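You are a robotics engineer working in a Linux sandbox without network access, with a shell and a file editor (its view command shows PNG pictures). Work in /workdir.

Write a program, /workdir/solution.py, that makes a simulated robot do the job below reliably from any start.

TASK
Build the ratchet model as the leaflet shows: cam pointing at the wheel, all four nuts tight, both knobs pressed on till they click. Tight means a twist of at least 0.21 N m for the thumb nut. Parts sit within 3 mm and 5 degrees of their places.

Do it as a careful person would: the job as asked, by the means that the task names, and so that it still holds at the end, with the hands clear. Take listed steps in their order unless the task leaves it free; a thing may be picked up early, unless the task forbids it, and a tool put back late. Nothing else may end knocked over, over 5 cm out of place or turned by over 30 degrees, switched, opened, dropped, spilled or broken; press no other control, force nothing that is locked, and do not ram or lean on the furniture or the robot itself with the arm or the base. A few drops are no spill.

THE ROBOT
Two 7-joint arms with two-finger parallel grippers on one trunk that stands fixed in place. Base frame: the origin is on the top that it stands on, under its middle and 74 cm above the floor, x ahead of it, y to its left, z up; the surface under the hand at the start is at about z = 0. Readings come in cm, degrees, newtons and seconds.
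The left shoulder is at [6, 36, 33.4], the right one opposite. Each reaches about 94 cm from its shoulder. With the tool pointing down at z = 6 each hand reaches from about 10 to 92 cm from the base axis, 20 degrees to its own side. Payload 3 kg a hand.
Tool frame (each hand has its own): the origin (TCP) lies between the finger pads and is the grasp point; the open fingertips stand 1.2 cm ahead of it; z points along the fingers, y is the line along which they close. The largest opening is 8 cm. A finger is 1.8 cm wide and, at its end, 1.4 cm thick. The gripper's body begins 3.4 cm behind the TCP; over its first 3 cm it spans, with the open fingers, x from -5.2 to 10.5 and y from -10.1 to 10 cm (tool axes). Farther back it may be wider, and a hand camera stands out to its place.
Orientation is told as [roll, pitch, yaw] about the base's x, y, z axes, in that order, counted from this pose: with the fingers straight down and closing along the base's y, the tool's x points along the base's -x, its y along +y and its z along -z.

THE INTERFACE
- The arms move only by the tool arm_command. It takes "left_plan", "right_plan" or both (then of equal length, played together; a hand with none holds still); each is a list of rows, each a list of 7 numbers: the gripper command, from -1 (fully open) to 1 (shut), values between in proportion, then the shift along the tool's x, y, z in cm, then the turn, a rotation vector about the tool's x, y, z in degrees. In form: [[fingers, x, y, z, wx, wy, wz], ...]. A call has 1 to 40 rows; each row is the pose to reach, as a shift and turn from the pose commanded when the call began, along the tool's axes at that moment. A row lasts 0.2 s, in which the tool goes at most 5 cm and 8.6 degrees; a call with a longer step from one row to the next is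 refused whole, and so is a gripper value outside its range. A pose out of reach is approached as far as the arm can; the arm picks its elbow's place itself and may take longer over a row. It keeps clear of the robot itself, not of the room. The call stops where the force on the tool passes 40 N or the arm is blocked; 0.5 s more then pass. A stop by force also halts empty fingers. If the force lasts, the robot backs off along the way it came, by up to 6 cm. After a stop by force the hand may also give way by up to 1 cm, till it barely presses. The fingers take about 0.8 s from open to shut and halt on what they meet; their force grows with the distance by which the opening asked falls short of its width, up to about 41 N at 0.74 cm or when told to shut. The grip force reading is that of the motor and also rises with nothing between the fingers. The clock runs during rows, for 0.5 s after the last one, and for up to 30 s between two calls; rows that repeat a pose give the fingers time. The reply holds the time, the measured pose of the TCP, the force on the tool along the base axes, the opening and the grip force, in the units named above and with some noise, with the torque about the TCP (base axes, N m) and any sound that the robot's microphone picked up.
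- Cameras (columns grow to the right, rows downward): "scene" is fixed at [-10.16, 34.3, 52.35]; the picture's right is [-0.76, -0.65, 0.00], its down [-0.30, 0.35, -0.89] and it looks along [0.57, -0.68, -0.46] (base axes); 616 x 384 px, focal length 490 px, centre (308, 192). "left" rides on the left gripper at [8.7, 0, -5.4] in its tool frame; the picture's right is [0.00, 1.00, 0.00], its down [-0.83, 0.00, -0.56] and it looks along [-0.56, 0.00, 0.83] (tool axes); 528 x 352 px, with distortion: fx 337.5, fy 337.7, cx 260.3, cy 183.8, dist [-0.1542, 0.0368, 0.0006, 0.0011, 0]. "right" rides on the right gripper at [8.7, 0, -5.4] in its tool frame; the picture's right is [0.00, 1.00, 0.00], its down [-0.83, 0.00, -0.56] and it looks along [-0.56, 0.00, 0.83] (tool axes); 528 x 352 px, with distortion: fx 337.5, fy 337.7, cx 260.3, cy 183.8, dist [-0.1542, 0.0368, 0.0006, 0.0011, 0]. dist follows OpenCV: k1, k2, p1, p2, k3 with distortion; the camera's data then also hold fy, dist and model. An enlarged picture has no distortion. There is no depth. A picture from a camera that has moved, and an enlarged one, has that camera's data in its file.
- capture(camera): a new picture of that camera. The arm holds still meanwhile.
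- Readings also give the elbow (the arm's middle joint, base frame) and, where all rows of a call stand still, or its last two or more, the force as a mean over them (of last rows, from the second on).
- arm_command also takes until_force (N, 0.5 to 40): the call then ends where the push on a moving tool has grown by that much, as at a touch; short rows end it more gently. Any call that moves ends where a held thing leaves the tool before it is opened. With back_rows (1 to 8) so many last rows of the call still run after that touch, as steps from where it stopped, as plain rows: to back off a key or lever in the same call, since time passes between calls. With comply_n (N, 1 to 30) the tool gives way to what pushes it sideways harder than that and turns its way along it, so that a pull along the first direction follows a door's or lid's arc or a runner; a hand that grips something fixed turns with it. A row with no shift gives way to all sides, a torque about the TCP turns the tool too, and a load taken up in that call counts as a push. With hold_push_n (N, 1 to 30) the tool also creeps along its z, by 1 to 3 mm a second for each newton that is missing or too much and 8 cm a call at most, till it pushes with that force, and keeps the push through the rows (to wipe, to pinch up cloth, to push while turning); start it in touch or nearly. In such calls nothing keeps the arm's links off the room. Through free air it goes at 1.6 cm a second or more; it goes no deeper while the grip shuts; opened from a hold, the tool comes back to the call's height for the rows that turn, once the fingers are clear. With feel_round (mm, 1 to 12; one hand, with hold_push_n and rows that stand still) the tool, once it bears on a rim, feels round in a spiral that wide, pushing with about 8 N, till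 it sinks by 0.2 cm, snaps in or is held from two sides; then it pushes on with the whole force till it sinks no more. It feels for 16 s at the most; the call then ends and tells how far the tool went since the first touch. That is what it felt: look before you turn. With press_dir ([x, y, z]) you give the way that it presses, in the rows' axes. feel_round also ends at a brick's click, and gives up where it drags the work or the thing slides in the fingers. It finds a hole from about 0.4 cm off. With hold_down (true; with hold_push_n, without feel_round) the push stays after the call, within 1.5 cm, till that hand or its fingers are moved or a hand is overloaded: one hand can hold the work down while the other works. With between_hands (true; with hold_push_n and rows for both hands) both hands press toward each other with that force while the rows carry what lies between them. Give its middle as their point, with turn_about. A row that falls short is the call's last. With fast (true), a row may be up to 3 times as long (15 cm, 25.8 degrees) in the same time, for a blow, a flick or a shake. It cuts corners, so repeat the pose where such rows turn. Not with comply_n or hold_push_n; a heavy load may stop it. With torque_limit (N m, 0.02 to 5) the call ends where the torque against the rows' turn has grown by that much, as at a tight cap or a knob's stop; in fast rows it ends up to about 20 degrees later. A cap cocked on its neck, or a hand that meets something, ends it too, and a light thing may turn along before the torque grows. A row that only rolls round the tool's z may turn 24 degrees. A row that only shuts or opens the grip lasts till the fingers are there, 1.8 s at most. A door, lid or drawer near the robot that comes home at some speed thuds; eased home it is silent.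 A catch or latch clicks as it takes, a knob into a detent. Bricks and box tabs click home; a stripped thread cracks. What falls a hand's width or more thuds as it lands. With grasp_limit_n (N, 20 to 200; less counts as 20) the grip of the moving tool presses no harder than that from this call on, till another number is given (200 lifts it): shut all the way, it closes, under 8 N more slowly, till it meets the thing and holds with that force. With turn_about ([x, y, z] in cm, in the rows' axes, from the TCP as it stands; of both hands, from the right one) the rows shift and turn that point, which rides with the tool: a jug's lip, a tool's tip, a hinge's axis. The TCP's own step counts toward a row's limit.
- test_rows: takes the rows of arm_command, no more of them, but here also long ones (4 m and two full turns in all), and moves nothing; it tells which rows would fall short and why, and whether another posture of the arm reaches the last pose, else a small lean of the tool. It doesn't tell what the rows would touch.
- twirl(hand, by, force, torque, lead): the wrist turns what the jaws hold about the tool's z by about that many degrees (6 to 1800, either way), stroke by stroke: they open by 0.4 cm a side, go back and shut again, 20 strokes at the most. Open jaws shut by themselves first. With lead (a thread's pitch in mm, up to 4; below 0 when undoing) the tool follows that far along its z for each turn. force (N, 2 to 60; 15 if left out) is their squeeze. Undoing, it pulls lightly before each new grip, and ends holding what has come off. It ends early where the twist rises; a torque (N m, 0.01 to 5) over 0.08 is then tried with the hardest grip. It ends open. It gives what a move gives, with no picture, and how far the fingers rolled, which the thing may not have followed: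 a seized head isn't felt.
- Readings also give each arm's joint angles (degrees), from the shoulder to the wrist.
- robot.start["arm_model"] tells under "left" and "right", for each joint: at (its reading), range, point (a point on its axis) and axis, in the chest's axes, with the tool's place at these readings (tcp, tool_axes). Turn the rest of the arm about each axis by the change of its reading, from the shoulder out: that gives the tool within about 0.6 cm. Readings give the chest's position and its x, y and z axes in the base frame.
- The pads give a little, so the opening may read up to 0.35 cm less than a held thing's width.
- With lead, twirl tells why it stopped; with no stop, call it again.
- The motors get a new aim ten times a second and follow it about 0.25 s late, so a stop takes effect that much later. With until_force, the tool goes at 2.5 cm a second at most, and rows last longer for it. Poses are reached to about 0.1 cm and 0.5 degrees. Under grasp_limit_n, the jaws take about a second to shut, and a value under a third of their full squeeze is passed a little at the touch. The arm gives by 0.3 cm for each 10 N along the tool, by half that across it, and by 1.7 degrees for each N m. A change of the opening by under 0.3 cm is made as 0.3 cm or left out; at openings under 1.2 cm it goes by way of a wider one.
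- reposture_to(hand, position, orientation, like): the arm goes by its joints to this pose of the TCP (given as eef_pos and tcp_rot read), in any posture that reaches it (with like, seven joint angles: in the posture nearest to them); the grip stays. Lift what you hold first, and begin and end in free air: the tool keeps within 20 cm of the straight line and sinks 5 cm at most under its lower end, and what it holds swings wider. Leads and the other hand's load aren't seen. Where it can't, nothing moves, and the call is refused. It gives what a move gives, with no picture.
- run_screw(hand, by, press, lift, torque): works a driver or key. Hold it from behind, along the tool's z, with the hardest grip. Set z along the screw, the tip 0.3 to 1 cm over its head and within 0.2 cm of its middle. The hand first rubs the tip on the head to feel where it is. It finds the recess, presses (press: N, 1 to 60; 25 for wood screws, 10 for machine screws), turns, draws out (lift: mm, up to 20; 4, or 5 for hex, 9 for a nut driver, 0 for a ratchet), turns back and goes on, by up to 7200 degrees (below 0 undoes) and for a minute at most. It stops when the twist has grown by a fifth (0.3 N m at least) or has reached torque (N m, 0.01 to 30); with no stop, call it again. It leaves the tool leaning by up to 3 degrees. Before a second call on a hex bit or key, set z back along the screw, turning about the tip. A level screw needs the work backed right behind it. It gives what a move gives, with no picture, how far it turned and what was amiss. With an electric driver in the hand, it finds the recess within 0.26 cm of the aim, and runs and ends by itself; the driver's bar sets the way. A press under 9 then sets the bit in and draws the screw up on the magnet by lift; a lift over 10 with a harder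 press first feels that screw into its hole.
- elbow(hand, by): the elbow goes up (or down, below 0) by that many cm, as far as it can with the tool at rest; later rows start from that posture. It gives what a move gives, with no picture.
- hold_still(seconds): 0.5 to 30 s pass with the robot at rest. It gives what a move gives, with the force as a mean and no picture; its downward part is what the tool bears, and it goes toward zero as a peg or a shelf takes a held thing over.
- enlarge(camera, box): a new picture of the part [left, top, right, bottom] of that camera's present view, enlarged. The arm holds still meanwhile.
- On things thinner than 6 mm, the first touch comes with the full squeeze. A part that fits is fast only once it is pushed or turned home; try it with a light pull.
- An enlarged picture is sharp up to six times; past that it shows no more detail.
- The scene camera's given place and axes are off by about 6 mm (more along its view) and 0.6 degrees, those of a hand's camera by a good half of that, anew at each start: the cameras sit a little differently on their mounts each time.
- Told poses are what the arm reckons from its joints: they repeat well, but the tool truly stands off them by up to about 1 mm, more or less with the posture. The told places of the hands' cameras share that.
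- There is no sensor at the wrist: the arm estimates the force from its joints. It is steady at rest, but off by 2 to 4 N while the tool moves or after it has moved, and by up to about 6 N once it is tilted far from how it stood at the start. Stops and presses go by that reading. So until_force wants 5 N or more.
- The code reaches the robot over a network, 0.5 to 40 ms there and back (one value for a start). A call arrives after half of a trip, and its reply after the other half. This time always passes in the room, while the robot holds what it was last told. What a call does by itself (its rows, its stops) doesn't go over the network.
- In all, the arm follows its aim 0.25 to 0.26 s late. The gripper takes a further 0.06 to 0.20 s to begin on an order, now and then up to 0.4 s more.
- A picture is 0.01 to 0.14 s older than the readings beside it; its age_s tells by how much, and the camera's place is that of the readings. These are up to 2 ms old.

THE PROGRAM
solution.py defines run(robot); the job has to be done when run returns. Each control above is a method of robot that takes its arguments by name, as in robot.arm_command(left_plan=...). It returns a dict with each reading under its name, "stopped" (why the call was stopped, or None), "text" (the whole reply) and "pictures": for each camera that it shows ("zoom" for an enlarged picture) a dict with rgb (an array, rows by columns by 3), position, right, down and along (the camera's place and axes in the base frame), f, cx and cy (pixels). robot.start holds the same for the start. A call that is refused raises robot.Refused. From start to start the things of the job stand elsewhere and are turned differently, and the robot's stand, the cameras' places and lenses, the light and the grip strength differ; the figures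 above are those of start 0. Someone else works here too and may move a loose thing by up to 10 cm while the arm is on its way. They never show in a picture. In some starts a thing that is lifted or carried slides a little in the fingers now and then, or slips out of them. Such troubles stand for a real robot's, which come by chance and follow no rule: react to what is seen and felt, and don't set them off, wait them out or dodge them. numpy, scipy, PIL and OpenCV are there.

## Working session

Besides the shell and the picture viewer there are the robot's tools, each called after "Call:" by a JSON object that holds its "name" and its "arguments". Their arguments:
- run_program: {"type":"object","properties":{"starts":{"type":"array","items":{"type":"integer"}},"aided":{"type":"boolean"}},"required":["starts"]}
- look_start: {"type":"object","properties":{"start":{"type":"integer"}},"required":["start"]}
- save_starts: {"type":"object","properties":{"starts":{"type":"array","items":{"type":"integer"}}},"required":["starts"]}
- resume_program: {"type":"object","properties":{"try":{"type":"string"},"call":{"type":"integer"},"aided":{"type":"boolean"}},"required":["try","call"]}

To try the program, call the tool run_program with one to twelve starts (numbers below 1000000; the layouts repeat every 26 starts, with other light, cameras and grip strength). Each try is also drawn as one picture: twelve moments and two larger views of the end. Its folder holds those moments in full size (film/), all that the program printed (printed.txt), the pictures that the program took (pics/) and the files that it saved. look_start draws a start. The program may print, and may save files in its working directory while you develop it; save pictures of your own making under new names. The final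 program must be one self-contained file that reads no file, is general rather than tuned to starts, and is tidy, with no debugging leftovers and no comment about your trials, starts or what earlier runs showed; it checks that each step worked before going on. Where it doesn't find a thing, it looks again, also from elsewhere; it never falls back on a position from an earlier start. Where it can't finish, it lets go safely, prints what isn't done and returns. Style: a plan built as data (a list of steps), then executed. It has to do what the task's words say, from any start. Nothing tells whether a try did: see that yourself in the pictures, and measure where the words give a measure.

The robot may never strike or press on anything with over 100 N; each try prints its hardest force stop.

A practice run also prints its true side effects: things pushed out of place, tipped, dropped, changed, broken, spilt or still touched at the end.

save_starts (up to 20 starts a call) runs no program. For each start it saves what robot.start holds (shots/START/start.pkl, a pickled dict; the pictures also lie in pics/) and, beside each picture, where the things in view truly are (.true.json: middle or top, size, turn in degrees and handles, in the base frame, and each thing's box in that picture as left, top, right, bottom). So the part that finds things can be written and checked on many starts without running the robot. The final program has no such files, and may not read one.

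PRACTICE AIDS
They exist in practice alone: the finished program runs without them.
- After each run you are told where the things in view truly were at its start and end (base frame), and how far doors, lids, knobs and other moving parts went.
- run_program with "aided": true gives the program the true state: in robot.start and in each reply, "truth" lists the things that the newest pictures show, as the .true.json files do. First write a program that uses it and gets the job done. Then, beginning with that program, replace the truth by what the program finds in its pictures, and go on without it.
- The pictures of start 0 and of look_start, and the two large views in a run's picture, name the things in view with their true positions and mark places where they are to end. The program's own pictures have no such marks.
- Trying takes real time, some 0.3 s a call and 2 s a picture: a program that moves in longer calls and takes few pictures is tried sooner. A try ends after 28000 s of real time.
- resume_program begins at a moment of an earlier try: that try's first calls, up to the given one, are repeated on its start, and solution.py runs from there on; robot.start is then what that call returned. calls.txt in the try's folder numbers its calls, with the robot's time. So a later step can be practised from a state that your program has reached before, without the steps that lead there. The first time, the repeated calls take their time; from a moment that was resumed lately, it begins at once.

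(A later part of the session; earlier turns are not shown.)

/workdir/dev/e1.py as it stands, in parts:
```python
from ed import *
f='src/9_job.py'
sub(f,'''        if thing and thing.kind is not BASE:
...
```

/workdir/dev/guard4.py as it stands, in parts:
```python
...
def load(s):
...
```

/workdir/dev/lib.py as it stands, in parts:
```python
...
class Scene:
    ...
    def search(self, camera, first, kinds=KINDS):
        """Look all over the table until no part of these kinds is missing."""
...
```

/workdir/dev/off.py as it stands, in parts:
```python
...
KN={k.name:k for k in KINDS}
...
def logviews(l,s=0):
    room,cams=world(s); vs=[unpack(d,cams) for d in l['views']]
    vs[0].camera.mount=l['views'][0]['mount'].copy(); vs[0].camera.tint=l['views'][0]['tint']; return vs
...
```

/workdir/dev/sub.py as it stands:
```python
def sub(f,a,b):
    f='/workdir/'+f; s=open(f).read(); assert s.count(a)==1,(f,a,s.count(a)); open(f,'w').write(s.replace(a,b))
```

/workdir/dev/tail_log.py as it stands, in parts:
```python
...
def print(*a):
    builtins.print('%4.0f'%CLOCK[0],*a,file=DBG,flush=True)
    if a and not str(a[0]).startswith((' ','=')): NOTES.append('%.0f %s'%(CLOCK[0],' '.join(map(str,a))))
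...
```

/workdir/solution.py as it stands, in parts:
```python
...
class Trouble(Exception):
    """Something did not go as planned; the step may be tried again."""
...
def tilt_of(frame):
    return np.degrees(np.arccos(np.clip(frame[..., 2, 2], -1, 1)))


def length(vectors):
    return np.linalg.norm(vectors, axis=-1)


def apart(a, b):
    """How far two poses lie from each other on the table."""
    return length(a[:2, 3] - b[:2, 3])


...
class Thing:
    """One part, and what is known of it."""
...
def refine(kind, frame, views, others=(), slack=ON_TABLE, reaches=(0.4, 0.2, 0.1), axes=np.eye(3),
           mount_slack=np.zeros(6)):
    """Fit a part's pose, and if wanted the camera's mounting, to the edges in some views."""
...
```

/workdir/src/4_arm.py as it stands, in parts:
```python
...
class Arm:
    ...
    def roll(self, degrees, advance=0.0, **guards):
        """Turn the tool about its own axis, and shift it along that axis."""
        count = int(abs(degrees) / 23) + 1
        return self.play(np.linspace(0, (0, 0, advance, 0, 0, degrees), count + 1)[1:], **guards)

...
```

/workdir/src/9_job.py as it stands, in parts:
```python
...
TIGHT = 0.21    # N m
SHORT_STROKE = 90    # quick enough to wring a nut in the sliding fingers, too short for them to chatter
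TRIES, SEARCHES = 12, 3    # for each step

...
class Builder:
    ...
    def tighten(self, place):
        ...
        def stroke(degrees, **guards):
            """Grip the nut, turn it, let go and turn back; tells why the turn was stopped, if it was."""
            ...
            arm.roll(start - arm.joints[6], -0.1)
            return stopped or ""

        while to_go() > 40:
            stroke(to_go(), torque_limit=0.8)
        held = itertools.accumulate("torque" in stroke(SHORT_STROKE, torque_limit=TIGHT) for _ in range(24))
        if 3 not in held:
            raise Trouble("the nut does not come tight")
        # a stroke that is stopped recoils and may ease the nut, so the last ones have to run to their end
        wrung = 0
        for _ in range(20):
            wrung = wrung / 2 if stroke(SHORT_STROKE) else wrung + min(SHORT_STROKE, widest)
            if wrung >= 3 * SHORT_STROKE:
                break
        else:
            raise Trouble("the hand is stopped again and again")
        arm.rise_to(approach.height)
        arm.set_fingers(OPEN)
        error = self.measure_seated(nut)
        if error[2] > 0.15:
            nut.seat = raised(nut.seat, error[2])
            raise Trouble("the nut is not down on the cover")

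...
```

```bash
cd /workdir; cat dev/tail_log.py | head -80; cat dev/tail_short.py; ls runs/088_start109 runs/088_start109/pics | head -30
```

```text
import os,pickle,time,traceback,glob,copy,builtins
np.set_printoptions(suppress=True,precision=2,linewidth=200)
def wrapped(d): return (d+180)%360-180
def pack(v):
    return dict(png=cv2.imencode('.jpg',v.rgb,[1,96])[1],tool=v.tool,opening=v.opening,joints=v.joints,other=v.other_joints,focal=v.focal,middle=v.middle,side=v.camera.arm.side,mount=v.camera.mount.copy(),tint=v.camera.tint)
LEGS=[]; LOG=[]; B=None; CK=[]; CLOCK=[0]; TRUTH=[[]]; DBG=open('dbg.txt','w'); NOTES=[]
def print(*a):
    builtins.print('%4.0f'%CLOCK[0],*a,file=DBG,flush=True)
    if a and not str(a[0]).startswith((' ','=')): NOTES.append('%.0f %s'%(CLOCK[0],' '.join(map(str,a))))
WORD={'base':'base','bush':'bush','wheel':'wheel','green pawl':'green','red pawl':'red m','cam':'cam','spring block':'block','spacer':'spacer','cover':'model cover','thumb nut':'nut','yellow knob':'yellow k','purple knob':'purple'}
def true_of(kind,frame):
    c=[t for t in TRUTH[0] if WORD[kind.name] in t['name']]
    return min(c,key=lambda t:length(np.array(t['centre'])-frame[:3,3]),default=None)
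def DEBUG(tag,views,kind,frame,matches):
    LOG.append(dict(tag=tag,clock=CLOCK[0],views=[pack(v) for v in (views[:1] if tag=='identify' else views)],kind=kind.name,frame=frame,things=[(t.kind.name,t.frame) for t in B.room.things],matches=[(m.kind.name,m.frame,m.support,m.shown,m.score) for m in matches if m],truth=TRUTH[0]))
    m=max(filter(None,matches),key=lambda m:m.score,default=None)
    if not m: return
    t=true_of(m.kind,m.frame)
    print('  ',len(LOG)-1,tag,m.kind.name,np.r_[m.frame[:3,3],yaw_of(m.frame)],'d',np.r_[(m.frame-frame)[:3,3],wrapped(yaw_of(m.frame)-yaw_of(frame))],'%.2f/%.2f'%(m.support,m.shown),'' if not t else 'T %s %s t%s'%(t['centre'],t['yaw'],t.get('tilt')))
_read=Arm.read
def _r(self,reply):
    CLOCK[0]=reply['clock']; self.force=np.array(reply[self.side+'_ft_force'])
    if reply.get('stopped') and 'as much as was asked' not in reply['stopped']: print('   STOP',reply['stopped'][:110])
    if 'heard' in reply.get('text',''): print('   SOUND',reply['text'].split('heard')[1][:40].split('\n')[0])
    return _read(self,reply)
Arm.read=_r
_cut=Camera.cut
def _k(self,box):
    reply=self.arm.robot.enlarge(camera=self.arm.side,box=[int(e) for e in box]); TRUTH[0]=reply.get('truth',[]); return View(reply['pictures']['zoom'],self)
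Camera.cut=_k
_take=Builder.take
def _t(self,w):
    print('  take',w.thing.kind.name,w.arm.side,'lean %.0f lift %s cost %.0f/%.0f'%((180-tilt_of(w.take.tool))*np.sign(w.take.tool[2,0]),w.take.lift,w.take.cost,w.put.cost),'ROUGH'*w.rough); _take(self,w)
Builder.take=_t
def state(B):
    return dict(things=[(t.kind.name,t.frame,t.support,t.seat) for t in B.room.things],walls=list(B.room.walls),fixtures=B.room.fixtures,cams=[(a.camera.mount,a.camera.tint,a.camera.calibrated) for a in B.arms],
      data=[{k:v for k,v in a.camera.data.items() if k!='rgb'} for a in B.arms],joints=B.arms[0].joints.copy(),fingers=[a.fingers for a in B.arms],clock=CLOCK[0],arm=B.arms.index(B.arm))
def checkpoint(i):
    B.arms[0].call('hold_still',seconds=0.55); CK.append(dict(step=i,**state(B))); print('== step',i,PLAN[i].words if i<len(PLAN) else '')
def restore(robot):
    for f in sorted(glob.glob('/workdir/runs/*/ckpt.pkl'))[::-1]:
        if f.split('start')[-1].split('/')[0]!=os.getcwd().split('start')[-1]: continue
        for c in sorted(pickle.load(open(f,'rb')),key=lambda c:abs(c['clock']-robot.start['clock'])):
            if abs(c['clock']-robot.start['clock'])<2+.03*c['clock'] and length(Chain('right').tool(c['joints'])[:3,3]-robot.start['right_eef_pos'])<1.5:
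                print('restored',f[14:17],c['step'],c['clock'],robot.start['clock'])
                robot.start['pictures']={s:dict(d,rgb=np.zeros((352,528,3),'u1')) for s,d in zip(('right','left'),c['data'])}
                B=Builder(robot); KN={k.name:k for k in KINDS}; B.arm=B.arms[c['arm']]
                B.room.things=[Thing(KN[n],f,s,seat) for n,f,s,seat in c['things']]; B.room.walls=c['walls']; B.room.fixtures=c['fixtures']
                for a,cam,fi in zip(B.arms,c['cams'],c['fingers']): a.camera.mount,a.camera.tint,a.camera.calibrated=cam; a.fingers=fi
                B.room.update(); return B,c['step']
    raise SystemExit('no checkpoint %s %s'%(robot.start['clock'],robot.start['right_eef_pos']))
def dump():
    if B.scene.stations: pickle.dump([[pack(v) for v in g] for g in B.scene.stations],open('survey.pkl','wb'))
    pickle.dump(dict(log=LOG,legs=LEGS,**state(B)),open('log.pkl','wb')); pickle.dump(CK,open('ckpt.pkl','wb'))
def endcheck():
    if not TRUTH[0]: return
    seen={}; cam=B.arms[0].camera; B.use(B.arms[0]); B.scene.look_over(cam,B.base.frame[:3,3],height=30)
    places=[s.arguments[0] for s in PLAN if s.action is Builder.put]
    for p in [None]+places:
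        cam.wide() if p is None else cam.close(carry(B.base.frame@p.seat,p.kind.centre),1)
        for t in TRUTH[0]: seen[t['name'],tuple(t['centre'])]=t
    TRUTH[0]=list(seen.values()); b=true_of(BASE,B.base.frame); F=upright(*b['centre'][:2],0,yaw_of(B.base.frame)); bad=[]; worst=[0,0]
    Z={BUSH:2.1,WHEEL:5.1,GREEN_PAWL:2.7,RED_PAWL:2.7,BLOCK:2.7,CAM:4.5,SPACER:3.5,COVER:6.55,NUT:6.6,PURPLE_KNOB:7.7,YELLOW_KNOB:7.2}
    for p in places:
        c=p.kind.corners; mid=(c.min(0)+c.max(0))/2; want=carry(F@p.seat,mid); t=true_of(p.kind,pose(want))
        if not t or p.kind is NUT and length(np.array(t['centre'][:2])-want[:2])>11: continue
        d=length(np.array(t['centre'][:2])-want[:2]); dz=t['centre'][2]-Z[p.kind]; dy=wrapped(t['yaw']-b['yaw']-yaw_of(p.seat)) if p.kind.closing else 0
        if t.get('tilt')==180: dy=0
        worst=np.maximum(worst,[d,abs(dy)])
        if d>.3 or abs(dz)>.12 or abs(dy)>3: bad.append('%s d%.2f z%.2f y%.0f t%s'%(p.kind.name,d,dz,dy,t.get('tilt')))
    print('CHECK',bad or 'ok',worst)
def run(robot):
    global B
    t=time.time(); i=0
    if robot.start['clock']>0: B,i=restore(robot)
    else: B=Builder(robot)
    try:
        for i in range(i,min(len(PLAN),int(globals().get('LAST',99)))):
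            if i: checkpoint(i)
            if not B.attempt(PLAN[i]): print('GAVE UP',i); break
PLAN=[s for s in PLAN if s.action is Builder.survey or 'spacer' in s.words or 'room for the nuts' in s.words]+[putting(NUTS[0],'1'),Step('exp',lambda B: None)]
for s in PLAN:
    if s.action is Builder.put: s.arguments[0].beside=()
def endcheck(): pass
runs/088_start109:
calls.txt
ckpt.pkl
dbg.txt
film
film.png
log.pkl
pics
printed.txt
solution.py
survey.pkl

runs/088_start109/pics:
000_left.json
000_left.png
000_right.json
000_right.png
000_scene.json
000_scene.png
012_zoom.json
012_zoom.png
013_zoom.json
013_zoom.png
014_zoom.json
014_zoom.png
015_zoom.json
015_zoom.png
016_zoom.json
016_zoom.png
017_zoom.json
```

```bash
cd /workdir; python3 - <<'EOF'
import pickle,cv2,numpy as np
L=pickle.load(open('runs/088_start109/log.pkl','rb'))['log']
ims=[]
for i in (44,45,46,48):
    im=cv2.imdecode(L[i]['views'][-1]['png'],1)[...,::-1]; ims.append(cv2.resize(im,(480,int(480*im.shape[0]/im.shape[1])))[:400])
h=max(i.shape[0] for i in ims); ims=[np.pad(i,((0,h-i.shape[0]),(0,0),(0,0))) for i in ims]
cv2.imwrite('v/b109.png',np.vstack([np.hstack(ims[:2]),np.hstack(ims[2:])]))
EOF
python3 - <<'EOF'
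import glob,re,numpy as np
rows=[]
for f in glob.glob('/workdir/runs/0[6-8]*/dbg.txt'):
    hov=None
    for l in open(f):
        m=re.search(r'\d+ (hover|grasp) (.+?) \[(.*?)\] d \[(.*?)\] (\S+)/(\S+) T \[(.*?)\]',l)
        if not m: continue
        p=np.array(m[3].split(),float); d=np.array(m[4].split(),float); T=np.array(m[7].split(','),float)
        if m[1]=='hover': hov=(p,float(m[5]))
        elif hov and np.hypot(*d[:2])>0.27: rows.append((f.split('/')[3],m[2],round(np.hypot(*d[:2]),2),hov[1],float(m[5]),'errH %.2f errG %.2f'%(np.hypot(*(hov[0][:2]-T[:2])),np.hypot(*(p[:2]-T[:2])))))
for r in sorted(rows): print(*r)
EOF
```

```text
061_start1 spacer 0.37 0.98 0.89 errH 0.09 errG 0.40
061_start21 spacer 0.3 0.77 0.93 errH 0.08 errG 0.35
061_start25 red pawl 0.31 0.98 0.17 errH 8.25 errG 8.17
061_start5 bush 0.56 0.89 0.67 errH 0.07 errG 0.52
065_start37 spring block 0.39 0.94 0.0 errH 5.99 errG 6.34
065_start43 spacer 0.41 0.8 0.62 errH 0.02 errG 0.42
065_start43 spring block 0.27 0.0 0.97 errH 0.42 errG 0.31
065_start45 cover 0.29 0.81 0.75 errH 0.15 errG 0.34
065_start50 cover 0.31 0.78 0.13 errH 9.20 errG 9.31
065_start50 spacer 0.47 0.91 0.75 errH 0.06 errG 0.52
068_start26 spring block 0.36 0.99 0.0 errH 8.98 errG 8.88
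068_start27 spacer 0.33 0.97 0.83 errH 0.05 errG 0.28
068_start28 spacer 0.29 0.96 0.72 errH 0.09 errG 0.25
068_start31 bush 0.52 0.97 0.74 errH 0.06 errG 0.57
068_start35 spacer 0.31 0.97 0.88 errH 0.10 errG 0.38
068_start40 spring block 0.28 0.97 1.0 errH 0.44 errG 0.69
069_start47 spacer 0.29 0.83 0.89 errH 0.03 errG 0.27
071_start40 green pawl 0.28 0.91 0.15 errH 7.25 errG 7.32
071_start51 spacer 0.33 0.93 0.77 errH 0.17 errG 0.19
071_start53 spacer 0.29 0.97 0.93 errH 0.03 errG 0.32
071_start66 spring block 0.28 0.98 1.0 errH 0.47 errG 0.72
073_start61 spacer 0.47 0.94 0.93 errH 0.04 errG 0.43
073_start64 red pawl 0.29 0.93 0.04 errH 9.21 errG 9.40
073_start65 red pawl 0.3 0.94 0.08 errH 10.20 errG 9.94
073_start65 red pawl 0.46 0.83 0.89 errH 2.10 errG 2.12
073_start71 spring block 0.29 0.99 0.0 errH 8.54 errG 8.25
073_start74 cover 0.29 0.82 0.78 errH 0.21 errG 0.44
074_start75 spacer 0.31 0.95 0.53 errH 0.25 errG 0.39
074_start76 spacer 0.28 0.88 0.74 errH 0.08 errG 0.22
074_start77 spacer 0.28 0.94 0.81 errH 0.06 errG 0.26
074_start80 spacer 0.3 0.99 0.9 errH 0.02 errG 0.28
074_start83 bush 0.6 0.85 0.66 errH 0.11 errG 0.56
088_start101 spacer 0.27 0.95 1.0 errH 0.05 errG 0.31
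088_start102 spacer 0.29 0.97 0.81 errH 0.10 errG 0.20
088_start104 red pawl 0.52 0.9 0.09 errH 6.78 errG 6.93
088_start107 cover 0.31 0.76 0.76 errH 0.11 errG 0.41
088_start109 bush 0.55 0.98 0.75 errH 0.01 errG 0.57
088_start110 spring block 0.39 1.0 0.0 errH 8.84 errG 8.66
```

View /workdir/v/b109.png

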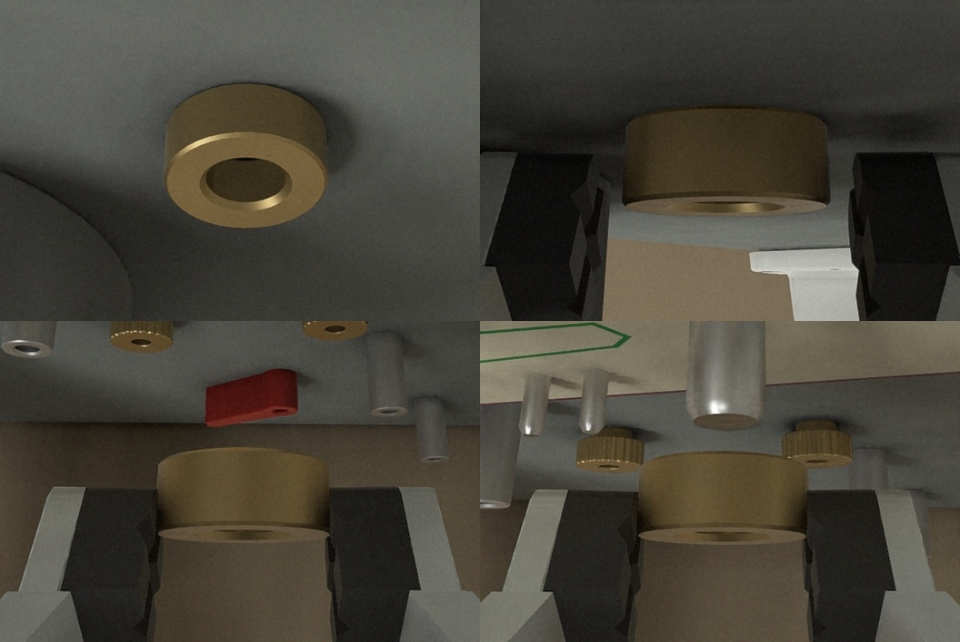

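```bash
cd /workdir; cat dev/lg.py; sed -n 1,40p dev/lv.py; grep -n "^def refine" -A48 src/6_fitting.py; grep -n "^def locate" -A32 src/6_fitting*.py | cut -d- -f3-; nproc
```

```text
# lg.py RUN:index[:view] ... : montage of logged views
from off import *
ims=[]
for a in sys.argv[1:]:
    r,i,*v=a.split(':'); r=r.replace('.','_start'); ims.append(cv2.resize(logover(loadlog(rundir(r))['log'][int(i)],int(v[0]) if v else -1),(450,300),interpolation=cv2.INTER_AREA))
c=min(3,len(ims)) if len(ims)!=4 else 2
while len(ims)%c: ims.append(ims[0]*0)
cv2.imwrite('/workdir/v/a.png',np.vstack([np.hstack(ims[i:i+c]) for i in range(0,len(ims),c)]))
from off import *
for f in sorted(glob.glob('/workdir/runs/056*/log.pkl')+glob.glob('/workdir/runs/060*/log.pkl')):
    D=pickle.load(open(f,'rb')); l=[l for l in D['log'] if l['tag']=='calibrate'][0]; vs=logviews(l); c=vs[0].camera; c.mount=np.zeros(6); fr=l['frame'].copy(); fr[2,3]=0
    oth=[Thing(KN[n],f) for n,f in l['things'] if n!='base']
    m=refine(BASE,fr,vs,oth,(1,1,0,.15,.15,5),(1.2,.7,.4,.2,.1),mount_slack=(.4,.4,.7,.4,.4,.4)); T=[t for t in l['truth'] if 'base' in t['name']]
    print(f[14:26],'%.2f'%m.support,c.mount,'err',m.frame[:2,3]-T[0]['centre'][:2] if T else '','tilt %.2f lean %.0f'%(tilt_of(m.frame),180-tilt_of(vs[0].tool)))
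138:def refine(kind, frame, views, others=(), slack=ON_TABLE, reaches=(0.4, 0.2, 0.1), axes=np.eye(3),
139-           mount_slack=np.zeros(6)):
140-    """Fit a part's pose, and if wanted the camera's mounting, to the edges in some views."""
141-    camera, slack = views[0].camera, np.r_[slack, mount_slack]
142-    free, first_mount, state = np.flatnonzero(slack), camera.mount.copy(), np.zeros(12)
143-
144-    def placed(values):
145-        return nudged(frame, values[:6], pose(frame[:3, 3], axes))
146-
147-    def misses(values):
148-        lens = LENS @ screw(first_mount + values[6:])
149-        return np.concatenate([edges.misses(placed(values), edges.view.tool @ lens) for edges in found])
150-
151-    for reach in reaches:
152-        found = [find_edges(view, kind, placed(state), others, reach) for view in views]
153-        strong, scales = (np.concatenate([getattr(edges, name) for edges in found]) for name in ("strong", "scales"))
154-        if strong.sum() < 12:
155-            return Match(kind, frame, 0.0, max(edges.share for edges in found))
156-        noise = np.hypot(0.015, 0.5 * scales)
157-        for softness in (reach, reach / 2, reach / 4, reach / 4):
158-            errors = misses(state)
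159-            jacobian = np.stack([misses(state + 1e-3 * np.eye(12)[k]) - errors for k in free], 1) / 1e-3
160-            weights = strong / (1 + (errors / np.hypot(softness, noise)) ** 2) ** 2 / noise ** 2
161-            weights = weights * min(1, 60 * len(views) / strong.sum())
162-            normal = jacobian.T @ (jacobian * weights[:, None]) + np.diag(slack[free] ** -2.0)
163-            state[free] -= np.linalg.solve(normal, jacobian.T @ (weights * errors) + state[free] / slack[free] ** 2)
164-        camera.mount = first_mount + state[6:]
165-    support = (strong & (np.abs(misses(state)) < np.hypot(0.05, 1.2 * scales))).mean()
166-    return Match(kind, placed(state), support, max(edges.share for edges in found), len(strong))
167-
168-
169-def locate(kind, frame, views, others=(), reach=0.6, slack=ON_TABLE, searched=LEVEL, axes=np.eye(3)):
170-    """Measure a part that lies within a reach of where it is thought to be."""
171-    start = best_shift(kind, frame, views, others, reach, searched, axes)
172-    return refine(kind, start, views, others, slack, (max(reach / 4, 0.15), 0.15, 0.1), axes)
173-
174-
175-# ---------------------------------------------------------------- finding a part by its colour and outline
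176-
177-def sketch(kind, yaw, slant, cell, half):
178-    """How a part shows in the evidence at its level, seen along a slant (cm aside per cm of height)."""
179-    image = np.zeros((2 * half + 1,) * 2, np.float32)
180-    side, top, hole = {"steel": (0, 1, -0.7), "black": (1, 0.6, 1)}.get(kind.colour, (1, 1, 0))
181-
182-    def pixels(points):
183-        points = carry(upright(0, 0, 0, yaw), points)
184-        return ((points[:, :2] - (points[:, 2:] - kind.level) * slant) / cell + half)[:, ::-1]
185-    for prism in kind.prisms:
186-        if prism.own or (prism.drawn and prism.high > prism.low):
src/6_fitting.py:169:def locate(kind, frame, views, others=(), reach=0.6, slack=ON_TABLE, searched=LEVEL, axes=np.eye(3)):
    """Measure a part that lies within a reach of where it is thought to be."""
    start = best_shift(kind, frame, views, others, reach, searched, axes)
    return refine(kind, start, views, others, slack, (max(reach / 4, 0.15), 0.15, 0.1), axes)


# ---------------------------------------------------------------- finding a part by its colour and outline

def sketch(kind, yaw, slant, cell, half):
    """How a part shows in the evidence at its level, seen along a slant (cm aside per cm of height)."""
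    image = np.zeros((2 * half + 1,) * 2, np.float32)
    side, top, hole = {"steel": (0, 1, -0.7), "black": (1, 0.6, 1)}.get(kind.colour, (1, 1, 0))

    def pixels(points):
        points = carry(upright(0, 0, 0, yaw), points)
        return ((points[:, :2] - (points[:, 2:] - kind.level) * slant) / cell + half)[:, ::-1]
    for prism in kind.prisms:
        if prism.own or (prism.drawn and prism.high > prism.low):
            fill(image, pixels(prism.corners()), side * prism.own)
            fill(image, pixels(prism.corners([prism.high])), top * prism.own)
        elif prism.shade == DARKER and prism.high > 0:
            fill(image, pixels(prism.corners()), hole)
    return cv2.GaussianBlur(image, (0, 0), 0.8)


def likely_places(kind, views, centre, radius, close=True):
    """Poses near a point at which the views look like the part, best first, each with its likeness."""
    cell = (0.08 if close else 0.2) * (2.5 if kind is BASE else 1)
    eye = views[0].frame[:3, 3]
    slant = (eye[:2] - centre[:2]) / (eye[2] - kind.level) * close
    half = int((kind.reach + 0.6 + 1.2 * length(slant) + (kind is BASE)) / cell)
    steps = int(radius / cell)
    points = grid(centre[:2] - (half + steps) * cell, cell, (2 * (half + steps) + 1,) * 2, kind.level)
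2
```

```bash
cd /workdir; head -c 1500 dev/off.py; cd dev; python3 - <<'EOF'
from sub import sub
sub('src/9_job.py','''        # a stroke that is stopped recoils and may ease the nut, so the last ones have to run to their end
        wrung = 0
        for _ in range(20):
            wrung = wrung / 2 if stroke(SHORT_STROKE) else wrung + min(SHORT_STROKE, widest)
            if wrung >= 3 * SHORT_STROKE:
                break
        else:
            raise Trouble("the hand is stopped again and again")
''','''        # a stroke that is stopped recoils and may ease the nut, so gentler ones follow that run to their end
        if any(stroke(widest, torque_limit=3 * TIGHT, fast=True) for _ in range(round(WRING / widest))):
            wrung = 0
            for _ in range(20):
                wrung = wrung / 2 if stroke(SHORT_STROKE) else wrung + min(SHORT_STROKE, widest)
                if wrung >= 3 * SHORT_STROKE:
                    break
            else:
                raise Trouble("the hand is stopped again and again")
''')
sub('src/9_job.py','''SHORT_STROKE = 90    # quick enough to wring a nut in the sliding fingers, too short for them to chatter
''','''WRING = 1500    # degrees of quick strokes, in which the sliding fingers work a seated nut tighter
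SHORT_STROKE = 90    # too short for the sliding fingers to chatter
''')
sub('src/4_arm.py','''count = int(abs(degrees) / 23) + 1''','''count = int(abs(degrees) / (25.7 if guards.get("fast") else 23)) + 1''')
EOF
cat > g_test.py <<'EOF'
from off import *
import sys
out=open('/workdir/dev/g_test.txt','w')
for f in sorted(glob.glob('/workdir/runs/088*/log.pkl')+glob.glob('/workdir/runs/074*/log.pkl')+glob.glob('/workdir/runs/073*/log.pkl'))[::-1]:
    L=pickle.load(open(f,'rb'))['log']
    for i,l in enumerate(L):
        if l['tag']!='grasp' or l['kind'] not in('bush','spacer','thumb nut','cover','wheel') or L[i-1]['tag']!='hover': continue
        kind=KN[l['kind']]; vs=logviews(l); fr=l['frame']; oth=[Thing(KN[n],g) for n,g in l['things'] if not(n==l['kind'] and apart(g,fr)<1)]
        _,nf,ns,_,_=l['matches'][0]; hs=L[i-1]['matches'][0][2]
        T=min(l['truth'],key=lambda t:length(np.array(t['centre'][:2])-fr[:2,3]),default=None)
        if not T or ns<.3: continue
        e=lambda m:length(m[:2,3]-T['centre'][:2])
        a=refine(kind,nf if ns>.4 else fr,vs,oth,(.2,.2,.1,0,0,2),(.2,.1)); b=refine(kind,fr,vs,oth,(.2,.2,.1,0,0,2),(.2,.1))
        print(f[14:26].strip('/'),i,l['kind'].replace(' ','_'),'%.0f %.2f %.2f %.2f %.2f %.2f %.2f %.2f %.2f'%(180-tilt_of(vs[-1].tool),hs,ns,e(fr),e(nf),e(a.frame),e(b.frame),a.support,b.support),file=out,flush=True)
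EOF
python3 build.py tail_log.py tail_short.py; ls -la ../solution.py; grep -n "exp" tail_short.py tail_exp.py | head; tail -5 tail_exp.py; sed -n 1,20p build.py
```

```text
import os,sys,time,pickle,glob,json,re; sys.path.insert(0,'/workdir/dev')
from lib import *
from mont import mont
np.set_printoptions(precision=2,suppress=True,linewidth=170)
class Obj: pass
def world(s):
    r=Obj(); r.start=pickle.load(open(f'/workdir/shots/{s%26}/start.pkl','rb')); r.Refused=RuntimeError
    room=Room(); R=Arm(r,'right',room); L=Arm(r,'left',room); R.other,L.other=L,R
    return room,{'right':Camera(R),'left':Camera(L)}
def unpack(d,cams):
    v=View.__new__(View); v.camera=cams[d['side']]; v.tool=d['tool']; v.opening=d['opening']; v.joints=d['joints']; v.other_joints=d['other']
    v.rgb=cv2.imdecode(d['png'],1); v.size=np.array(v.rgb.shape[1::-1]); v.focal=d['focal']; v.middle=d['middle']
    return v
def survey(s):
    f=sorted(glob.glob(f'/workdir/runs/*_start{s}/survey.pkl'))[-1]
    room,cams=world(s)
    return room,cams,[[unpack(d,cams) for d in g] for g in pickle.load(open(f,'rb'))]
def bgr(v,gain=1): return np.clip(v.rgb[:,:,::-1]*float(gain),0,255).astype('u1').copy()
def truth(s):
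    seen={}
    for f in glob.glob(f'/workdir/shots/{s%26}/pics/*.true.json'):
        d=json.load(open(f))
        for t in (d if isinstance(d,list) else d.get('things',d)): seen[(t['name'],tuple(t['centre']))]=t
    return list(seen.values())
def overlay(v,kind,frame,others=(),gain=1.3,k=1,reach=0.1):
    im=bgr(v,gain)
    if k!=1: im=cv2.resize(im,None,fx=k,fy=k,interpolation=cv2.INTER_CUBIC)
    e=find_edges(v,kind,frame,others,reach)
    if len(e.points)==0: ret-rw-r--r-- 1 agent agent 146603 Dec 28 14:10 ../solution.py
tail_short.py:1:PLAN=[s for s in PLAN if s.action is Builder.survey or 'spacer' in s.words or 'room for the nuts' in s.words]+[putting(NUTS[0],'1'),Step('exp',lambda B: None)]
tail_exp.py:1:PLAN[-1]=Step('exp',Builder.tighten,(NUTS[0],))
PLAN[-1]=Step('exp',Builder.tighten,(NUTS[0],))
import sys,glob,re
# usage: build.py [extra tail file]; without: the final program
src=''.join(open(f).read() for f in sorted(glob.glob('/workdir/src/[0-9]*.py')))
open('/workdir/dev/lib.py','w').write(src+'DEBUG=None\ndef wrapped(d): return (d+180)%360-180\n')
if len(sys.argv)==1: src=re.sub(r'(?m)^ *if DEBUG:.*\n','',src)
for t in sys.argv[1:]: src+='\n\n'+open(t).read()
open('/workdir/solution.py','w').write(src)
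```

```bash
cd /workdir/dev; python3 build.py tail_log.py tail_short.py tail_exp.py; python3 -m py_compile ../solution.py; (nohup nice python3 g_test.py > g_test.err 2>&1 &); sleep 8; cat g_test.err; head -5 g_test.txt
```

```text
088_start7/l 34 bush 0 0.99 0.94 0.09 0.09 0.16 0.16 0.95 0.96
088_start7/l 42 wheel 0 0.84 0.89 0.16 0.23 0.21 0.19 0.81 0.81
088_start7/l 98 spacer 0 0.88 0.91 0.18 0.25 0.24 0.23 0.83 0.82
088_start7/l 106 spacer 0 0.90 0.95 0.09 0.09 0.15 0.15 0.96 0.98
088_start7/l 114 spacer 0 0.87 0.94 0.11 0.13 0.11 0.11 0.92 0.92
```

Call:
{"name": "run_program", "arguments": {"starts": [100,101,107,104,106,110], "aided": true}}

```text
start 100: the program ran to its end; ended at 476 s after 384 calls; force stops 2, the hardest at 40 N; side effects: none; picture: runs/092_start100/film.png
truly, at the start (base frame, cm): ratchet model base middle [34.9, -12.0, 3.7], turned -93.0 degrees; wide bronze bush middle [12.2, -5.7, 0.5], turned -155.0 degrees; toothed ratchet wheel middle [13.2, 18.7, 2.5], turned -144.0 degrees; green model pawl middle [44.8, -44.7, 1.1], turned -78.0 degrees; red model pawl middle [23.8, -27.7, 1.1], turned 21.0 degrees; yellow selector cam middle [26.2, 16.4, 2.9], turned 168.0 degrees; black spring block middle [15.4, -16.0, 1.1], turned -122.0 degrees; black spring block middle [22.0, -13.5, 1.1], turned -25.0 degrees; cover spacer middle [49.7, -46.8, 1.9], turned 180.0 degrees; cover spacer middle [57.1, -41.3, 1.9], turned 3.0 degrees; cover spacer middle [38.3, -28.2, 1.9], turned -49.0 degrees; cover spacer middle [44.2, -37.4, 1.9], turned 9.0 degrees; clear model cover middle [43.8, 14.2, 1.2], turned -90.0 degrees; thumb nut middle [31.8, -32.4, 0.8], turned -101.0 degrees; thumb nut middle [44.9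, -32.8, 0.8], turned -89.0 degrees; thumb nut middle [37.2, -41.0, 0.8], turned -57.0 degrees
truly, at the end (base frame, cm): ratchet model base middle [35.0, -12.0, 3.7], turned -94.0 degrees; wide bronze bush middle [12.2, -5.7, 0.5], turned -155.0 degrees; green model pawl middle [44.8, -44.7, 1.1], turned -78.0 degrees; red model pawl middle [23.8, -27.7, 1.1], turned 21.0 degrees; black spring block middle [15.4, -16.0, 1.1], turned -122.0 degrees; black spring block middle [22.0, -13.5, 1.1], turned -25.0 degrees; cover spacer middle [41.6, -3.4, 3.5], turned 131.0 degrees; cover spacer middle [29.7, -2.6, 3.5], turned -145.0 degrees; cover spacer middle [40.4, -21.3, 3.5], turned 139.0 degrees; cover spacer middle [28.4, -20.5, 3.5], turned -35.0 degrees; clear model cover middle [35.1, -12.0, 6.6], turned -94.0 degrees; thumb nut middle [40.4, -21.3, 6.6], turned -147.0 degrees; thumb nut middle [46.0, -38.6, 0.8], turned -90.0 degrees; thumb nut middle [37.2, -41.0, 0.8], turned -57.0 degrees; thumb nut middle [31.5, -45.4, 0.8], turned -56.0 degrees; big purple knob middle [48.2, -5.8, 1.6], turned -85.0 degrees
285 put the thumb nut 1: the thumb nut is not between the fingers | 476 DONE | 476 real 464s

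start 101: the program ran to its end; ended at 482 s after 405 calls; force stops 3, the hardest at 40 N; side effects: none; picture: runs/092_start101/film.png
truly, at the start (base frame, cm): ratchet model base middle [32.5, -12.0, 3.7], turned -90.0 degrees; wide bronze bush middle [19.5, -14.5, 0.5], turned 49.0 degrees; toothed ratchet wheel middle [14.4, 9.9, 2.5], turned 3.0 degrees; green model pawl middle [35.3, -28.8, 1.1], turned -149.0 degrees; red model pawl middle [21.7, -39.2, 1.1], turned 26.0 degrees; yellow selector cam middle [22.8, 16.3, 2.9], turned -88.0 degrees; black spring block middle [21.2, -21.9, 1.1], turned -142.0 degrees; black spring block middle [10.7, -15.1, 1.1], turned 26.0 degrees; cover spacer middle [48.7, -35.0, 1.9], turned 120.0 degrees; cover spacer middle [46.2, -17.6, 1.9], turned -14.0 degrees; cover spacer middle [34.0, -38.2, 1.9], turned -27.0 degrees; cover spacer middle [27.3, -49.5, 1.9], turned 136.0 degrees; clear model cover middle [42.1, 13.9, 1.2], turned -100.0 degrees; thumb nut middle [45.6, -27.0, 0.8], turned -112.0 degrees; thumb nut middle [38.5, -37.7, 0.8], turned -85.0 degrees; thumb nut middle [21.7, -28.3, 0.8], turned -23.0 degrees
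truly, at the end (base frame, cm): ratchet model base middle [32.6, -11.9, 3.7], turned -92.0 degrees; wide bronze bush middle [19.5, -14.5, 0.5], turned 49.0 degrees; toothed ratchet wheel middle [14.4, 9.9, 2.5], turned 3.0 degrees; green model pawl middle [35.3, -28.8, 1.1], turned -149.0 degrees; red model pawl middle [21.7, -39.2, 1.1], turned 26.0 degrees; yellow selector cam middle [22.8, 16.3, 2.9], turned -88.0 degrees; black spring block middle [21.2, -21.9, 1.1], turned -142.0 degrees; black spring block middle [10.7, -15.1, 1.1], turned 26.0 degrees; cover spacer middle [27.0, -2.8, 3.5], turned 27.0 degrees; cover spacer middle [38.3, -21.1, 3.5], turned 143.0 degrees; cover spacer middle [26.3, -20.7, 3.5], turned 17.0 degrees; cover spacer middle [38.9, -3.1, 3.5], turned 94.0 degrees; clear model cover middle [32.7, -12.0, 6.6], turned -92.0 degrees; thumb nut middle [38.3, -21.1, 6.6], turned -32.0 degrees; thumb nut middle [38.5, -37.7, 0.8], turned -85.0 degrees; thumb nut middle [21.7, -28.3, 0.8], turned -23.0 degrees
482 DONE | 482 real 482s

start 107: the program ran to its end; ended at 623 s after 543 calls; force stops 1, the hardest at 40 N; side effects: none; picture: runs/092_start107/film.png
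truly, at the start (base frame, cm): ratchet model base middle [20.2, -15.2, 3.7], turned 79.0 degrees; toothed ratchet wheel middle [24.5, 4.6, 2.5], turned -82.0 degrees; green model pawl middle [18.3, -44.6, 1.1], turned 122.0 degrees; red model pawl middle [32.4, -59.4, 1.1], turned 23.0 degrees; black spring block middle [50.5, -47.8, 1.1], turned 176.0 degrees; cover spacer middle [24.5, -33.4, 1.9], turned 79.0 degrees; cover spacer middle [37.4, -24.4, 1.9], turned 142.0 degrees; cover spacer middle [35.7, -35.2, 1.9], turned -161.0 degrees; cover spacer middle [43.1, -25.5, 1.9], turned 43.0 degrees; clear model cover middle [40.0, -1.6, 1.2], turned -93.0 degrees; thumb nut middle [43.5, -30.5, 0.8], turned -13.0 degrees; thumb nut middle [43.7, -39.3, 0.8], turned -18.0 degrees; thumb nut middle [26.8, -52.1, 0.8], turned -127.0 degrees; thumb nut middle [39.8, -53.1, 0.8], turned -118.0 degrees; big purple knob middle [36.0, -18.7, 1.6], turned 9.0 degrees; small yellow knob middle [48.5, -20.2, 1.1], turned -153.0 degrees
truly, at the end (base frame, cm): ratchet model base middle [21.4, -8.4, 3.7], turned 60.0 degrees; wide bronze bush middle [43.0, -20.5, 0.5], turned -136.0 degrees; cover spacer middle [22.0, -19.2, 3.5], turned 2.0 degrees; cover spacer middle [20.7, 2.4, 3.5], turned -27.0 degrees; cover spacer middle [11.7, -13.1, 3.5], turned -178.0 degrees; cover spacer middle [31.1, -3.7, 3.5], turned 115.0 degrees; clear model cover middle [21.5, -8.5, 6.6], turned 60.0 degrees; thumb nut middle [20.8, 2.4, 6.6], turned 100.0 degrees; big purple knob middle [36.0, -18.7, 1.6], turned 9.0 degrees; display sign middle [35.0, 23.0, 6.0], turned 0.0 degrees
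623 DONE | 623 real 594s

start 104: the program ran to its end; ended at 492 s after 412 calls; force stops 0; side effects: none; picture: runs/092_start104/film.png
truly, at the start (base frame, cm): ratchet model base middle [33.4, -42.2, 3.7], turned -89.0 degrees; wide bronze bush middle [19.8, -37.3, 0.5], turned -49.0 degrees; toothed ratchet wheel middle [27.8, -16.1, 2.5], turned 102.0 degrees; green model pawl middle [27.2, -77.3, 1.1], turned 55.0 degrees; red model pawl middle [33.8, -71.2, 1.1], turned -111.0 degrees; yellow selector cam middle [12.8, -13.1, 2.9], turned -138.0 degrees; black spring block middle [55.3, -72.3, 1.1], turned 177.0 degrees; black spring block middle [47.4, -42.3, 1.1], turned 41.0 degrees; cover spacer middle [22.4, -54.4, 1.9], turned 57.0 degrees; cover spacer middle [63.8, -71.9, 1.9], turned -97.0 degrees; cover spacer middle [11.2, -66.9, 1.9], turned 141.0 degrees; cover spacer middle [22.0, -73.1, 1.9], turned 87.0 degrees; clear model cover middle [42.5, -17.0, 1.2], turned -90.0 degrees; thumb nut middle [29.7, -57.6, 0.8], turned 49.0 degrees; thumb nut middle [42.6, -64.1, 0.8], turned -23.0 degrees; thumb nut middle [33.8, -63.1, 0.8], turned -111.0 degrees
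truly, at the end (base frame, cm): ratchet model base middle [34.7, -41.2, 3.7], turned -92.0 degrees; wide bronze bush middle [19.8, -37.3, 0.5], turned -49.0 degrees; toothed ratchet wheel middle [27.8, -16.1, 2.5], turned 102.0 degrees; yellow selector cam middle [12.8, -13.1, 2.9], turned -138.0 degrees; black spring block middle [47.4, -42.3, 1.1], turned 41.0 degrees; cover spacer middle [40.5, -50.4, 3.5], turned -65.0 degrees; cover spacer middle [40.9, -32.4, 3.5], turned 49.0 degrees; cover spacer middle [28.9, -32.0, 3.5], turned 123.0 degrees; cover spacer middle [28.5, -50.0, 3.5], turned 11.0 degrees; clear model cover middle [34.8, -41.2, 6.6], turned -92.0 degrees; thumb nut middle [40.4, -50.4, 6.6], turned 76.0 degrees; thumb nut middle [42.6, -64.1, 0.8], turned -23.0 degrees; thumb nut middle [33.8, -63.1, 0.8], turned -111.0 degrees; thumb nut middle [43.2, -78.5, 0.8], turned -104.0 degrees; big purple knob middle [47.3, -33.8, 1.6], turned -83.0 degrees; small yellow knob middle [47.5, -49.5, 1.1], turned -71.0 degrees
492 DONE | 492 real 499s

start 106: the program ran to its end; ended at 223 s after 231 calls; force stops 0; side effects: none; picture: runs/092_start106/film.png
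truly, at the start (base frame, cm): ratchet model base middle [22.5, -36.0, 3.7], turned 83.0 degrees; wide bronze bush middle [27.8, -18.7, 0.5], turned 30.0 degrees; toothed ratchet wheel middle [16.4, -11.6, 2.5], turned 52.0 degrees; green model pawl middle [56.8, -65.0, 1.1], turned 47.0 degrees; red model pawl middle [36.5, -45.9, 1.1], turned -133.0 degrees; yellow selector cam middle [25.9, -6.3, 2.9], turned 65.0 degrees; black spring block middle [44.9, -43.7, 1.1], turned 134.0 degrees; black spring block middle [20.6, -58.0, 1.1], turned 62.0 degrees; cover spacer middle [45.2, -70.4, 1.9], turned 12.0 degrees; cover spacer middle [16.2, -50.3, 1.9], turned -62.0 degrees; cover spacer middle [29.4, -58.3, 1.9], turned -65.0 degrees; cover spacer middle [65.3, -63.2, 1.9], turned 17.0 degrees; clear model cover middle [42.3, -5.2, 1.2], turned -96.0 degrees; thumb nut middle [38.3, -33.2, 0.8], turned 87.0 degrees; thumb nut middle [38.9, -53.5, 0.8], turned -110.0 degrees; thumb nut middle [34.6, -61.7, 0.8], turned -4.0 degrees
truly, at the end (base frame, cm): ratchet model base middle [22.5, -36.0, 3.7], turned 83.0 degrees; wide bronze bush middle [23.9, -62.8, 0.5], turned 104.0 degrees; toothed ratchet wheel middle [16.4, -11.6, 2.5], turned 52.0 degrees; green model pawl middle [56.8, -65.0, 1.1], turned 47.0 degrees; red model pawl middle [36.5, -45.9, 1.1], turned -133.0 degrees; yellow selector cam middle [25.9, -6.3, 2.9], turned 65.0 degrees; black spring block middle [44.9, -43.7, 1.1], turned 134.0 degrees; black spring block middle [20.6, -58.0, 1.1], turned 62.0 degrees; cover spacer middle [45.2, -70.4, 1.9], turned 12.0 degrees; cover spacer middle [16.2, -50.3, 1.9], turned -62.0 degrees; cover spacer middle [29.4, -58.3, 1.9], turned -65.0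 degrees; cover spacer middle [65.3, -63.2, 1.9], turned 17.0 degrees; clear model cover middle [42.3, -5.2, 1.2], turned -96.0 degrees; thumb nut middle [38.9, -53.5, 0.8], turned -110.0 degrees; thumb nut middle [34.6, -61.7, 0.8], turned -4.0 degrees; thumb nut middle [15.6, -58.2, 0.8], turned 69.0 degrees
e spacers: the cover cannot be moved out of the base's way | 194 make room for the spacers: the cover cannot be moved out of the base's way | 197 make room for the spacers: the cover cannot be moved out of the base's way | 201 make room for the spacers: the cover cannot be moved out of the base's way | 204 make room for the spacers: the cover cannot be moved out of the base's way | 207 make room for the spacers: the cover cannot be moved out of the base's way | 210 make room for the spacers: the cover cannot be moved out of the base's way | 214 make room for the spacers: the cover cannot be moved out of the base's way | 217 make room for the spacers: the cover cannot be moved out of the base's way | 220 make room for the spacers: the cover cannot be moved out of the base's way | 223 make room for the spacers: the cover cannot be moved out of the base's way | 223 GAVE UP 1 | 223 real 263s

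start 110: the program ran to its end; ended at 679 s after 556 calls; force stops 9, the hardest at 40 N; side effects: none; picture: runs/092_start110/film.png
truly, at the start (base frame, cm): ratchet model base middle [30.6, -32.1, 3.7], turned -89.0 degrees; wide bronze bush middle [13.6, -18.0, 0.5], turned 12.0 degrees; toothed ratchet wheel middle [26.0, -2.5, 2.5], turned -85.0 degrees; yellow selector cam middle [15.4, 3.0, 2.9], turned 174.0 degrees; black spring block middle [12.5, -25.6, 1.1], turned -33.0 degrees; black spring block middle [44.8, -54.1, 1.1], turned -91.0 degrees; cover spacer middle [49.3, -40.1, 1.9], turned -38.0 degrees; cover spacer middle [37.0, -52.3, 1.9], turned 155.0 degrees; cover spacer middle [46.5, -48.6, 1.9], turned -125.0 degrees; clear model cover middle [41.5, -5.8, 1.2], turned -93.0 degrees; thumb nut middle [28.6, -46.3, 0.8], turned -105.0 degrees; thumb nut middle [35.8, -47.6, 0.8], turned -137.0 degrees; thumb nut middle [38.9, -60.6, 0.8], turned 134.0 degrees; thumb nut middle [45.6, -66.4, 0.8], turned -56.0 degrees; big purple knob middle [47.8, -29.1, 1.6], turned 131.0 degrees; small yellow knob middle [43.7, -40.3, 1.1], turned 113.0 degrees
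truly, at the end (base frame, cm): ratchet model base middle [30.5, -20.9, 3.7], turned -63.0 degrees; wide bronze bush middle [13.6, -18.0, 0.5], turned 12.0 degrees; toothed ratchet wheel middle [26.0, -2.5, 2.5], turned -85.0 degrees; green model pawl middle [21.7, -48.4, 1.1], turned -63.0 degrees; yellow selector cam middle [15.4, 3.0, 2.9], turned 174.0 degrees; black spring block middle [12.5, -25.6, 1.1], turned -33.0 degrees; black spring block middle [44.8, -54.1, 1.1], turned -91.0 degrees; cover spacer middle [39.9, -26.2, 3.5], turned 103.0 degrees; cover spacer middle [21.1, -15.7, 3.5], turned 138.0 degrees; cover spacer middle [31.8, -10.2, 3.5], turned 90.0 degrees; cover spacer middle [29.2, -31.7, 3.5], turned 29.0 degrees; clear model cover middle [30.6, -20.8, 6.6], turned -63.0 degrees; thumb nut middle [28.6, -46.3, 0.8], turned -105.0 degrees; thumb nut middle [39.9, -26.2, 6.6], turned -45.0 degrees; thumb nut middle [38.9, -60.6, 0.8], turned 134.0 degrees; thumb nut middle [45.6, -66.4, 0.8], turned -56.0 degrees
150 put the spacer on stud 2: reposture_to was refused: it found no way there; nothing moved | 297 put the cover on the spacers: the cover is not between the fingers | 404 put the thumb nut 1: the thumb nut slipped out of the fingers | 439 put the thumb nut 1: the thumb nut slipped out of the fingers | 678 DONE | 678 real 634s
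```

```bash
cd /workdir; cp dev/final_a.py solution.py; R=$(ls runs | tail -1 | cut -c1-3); for d in runs/${R}_*; do echo $d; grep "stroke" $d/dbg.txt | grep -v "lim 0.80" | awk '{printf "%s:%s:%s%s ", $3,$5,$11,($0~/torque/?"T":($0~/stopped/?"F":""))} END{print ""}'; grep -E "SOUND|GAVE" $d/dbg.txt; done; wc -l dev/g_test.txt; cat dev/g_test.err
```

```text
runs/092_start100
46/90:0.21:8T 7/90:0.21:2T 10/90:0.21:3T 308/308:0.63:24 129/308:0.63:25F 90/90:0.00:26 90/90:0.00:27 90/90:0.00:27 
runs/092_start101
56/90:0.21:7T 17/90:0.21:18T 2/90:0.21:5T 236/296:0.63:26F 90/90:0.00:27 90/90:0.00:28 82/90:0.00:30F 90/90:0.00:31 53/90:0.00:30F 90/90:0.00:31 90/90:0.00:32 
runs/092_start104
46/90:0.21:22T 0/90:0.21:14T 2/90:0.21:14T 145/296:0.63:31T 90/90:0.00:33 90/90:0.00:33 90/90:0.00:33 
runs/092_start106

 223 GAVE UP 1
runs/092_start107
23/90:0.21:-7T 18/90:0.21:8T 13/90:0.21:8T 308/308:0.63:12 308/308:0.63:16 308/308:0.63:18 74/308:0.63:18F 90/90:0.00:19 90/90:0.00:19 90/90:0.00:19 
runs/092_start110
55/90:0.21:-1T 79/90:0.21:21T 28/90:0.21:25T 146/302:0.63:33F 90/90:0.00:33 90/90:0.00:34 9/90:0.00:34F 14/90:0.00:35F 45/90:0.00:37F 15/90:0.00:37F 25/90:0.00:37F 18/90:0.00:37F 90/90:0.00:38 17/90:0.00:37F 50/90:0.00:37F 90/90:0.00:38 90/90:0.00:38 90/90:0.00:39 
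415 dev/g_test.txt
```

```bash
cd /workdir; python3 - <<'EOF'
import numpy as np
R=[l.split() for l in open('dev/g_test.txt')]
k=np.array([r[2] for r in R]); A=np.array([r[3:] for r in R],float)
lean,hs,ns,eh,en,ea,eb,sa,sb=A.T
ok=eh<1
for name in sorted(set(k)):
  for lo,hi in((0,15),(15,30),(30,99)):
    m=(k==name)&(lean>=lo)&(lean<hi)&ok
    if m.sum(): print(name,lo,m.sum(),' '.join('%s %.2f/%.2f'%(n,e[m].mean(),e[m].max()) for n,e in(('hover',eh),('near',en),('now',ea),('fromhover',eb))))
for r in R:
    if float(r[6])<1 and (abs(float(r[8])-float(r[9]))>.08 or float(r[8])>.33): print(*r)
EOF
```

```text
bush 0 35 hover 0.07/0.20 near 0.09/0.21 now 0.07/0.17 fromhover 0.07/0.18
bush 15 2 hover 0.09/0.13 near 0.26/0.34 now 0.07/0.07 fromhover 0.06/0.07
bush 30 2 hover 0.06/0.11 near 0.56/0.56 now 0.58/0.61 fromhover 0.08/0.14
cover 0 38 hover 0.17/0.35 near 0.25/0.59 now 0.20/0.53 fromhover 0.17/0.34
spacer 0 128 hover 0.06/0.28 near 0.08/0.28 now 0.08/0.25 fromhover 0.08/0.25
spacer 15 9 hover 0.09/0.24 near 0.26/0.43 now 0.15/0.31 fromhover 0.14/0.29
spacer 30 12 hover 0.07/0.09 near 0.13/0.33 now 0.10/0.17 fromhover 0.09/0.17
thumb_nut 0 128 hover 0.07/0.16 near 0.08/0.25 now 0.07/0.21 fromhover 0.07/0.19
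wheel 0 36 hover 0.07/0.24 near 0.08/0.23 now 0.07/0.22 fromhover 0.07/0.25
088_start109 45 bush 30 0.98 0.75 0.01 0.56 0.61 0.01 0.53 0.84
088_start107 194 cover 0 0.76 0.76 0.11 0.41 0.22 0.12 0.76 0.74
074_start84 167 cover 0 0.80 0.73 0.17 0.28 0.26 0.16 0.80 0.77
074_start83 33 bush 30 0.85 0.66 0.11 0.56 0.55 0.14 0.41 0.69
074_start75 141 cover 0 0.87 0.80 0.35 0.59 0.53 0.34 0.79 0.81
073_start67 142 cover 0 0.85 0.80 0.13 0.26 0.27 0.11 0.85 0.82
073_start61 123 spacer 22 0.94 0.93 0.04 0.43 0.30 0.16 0.72 0.88
```

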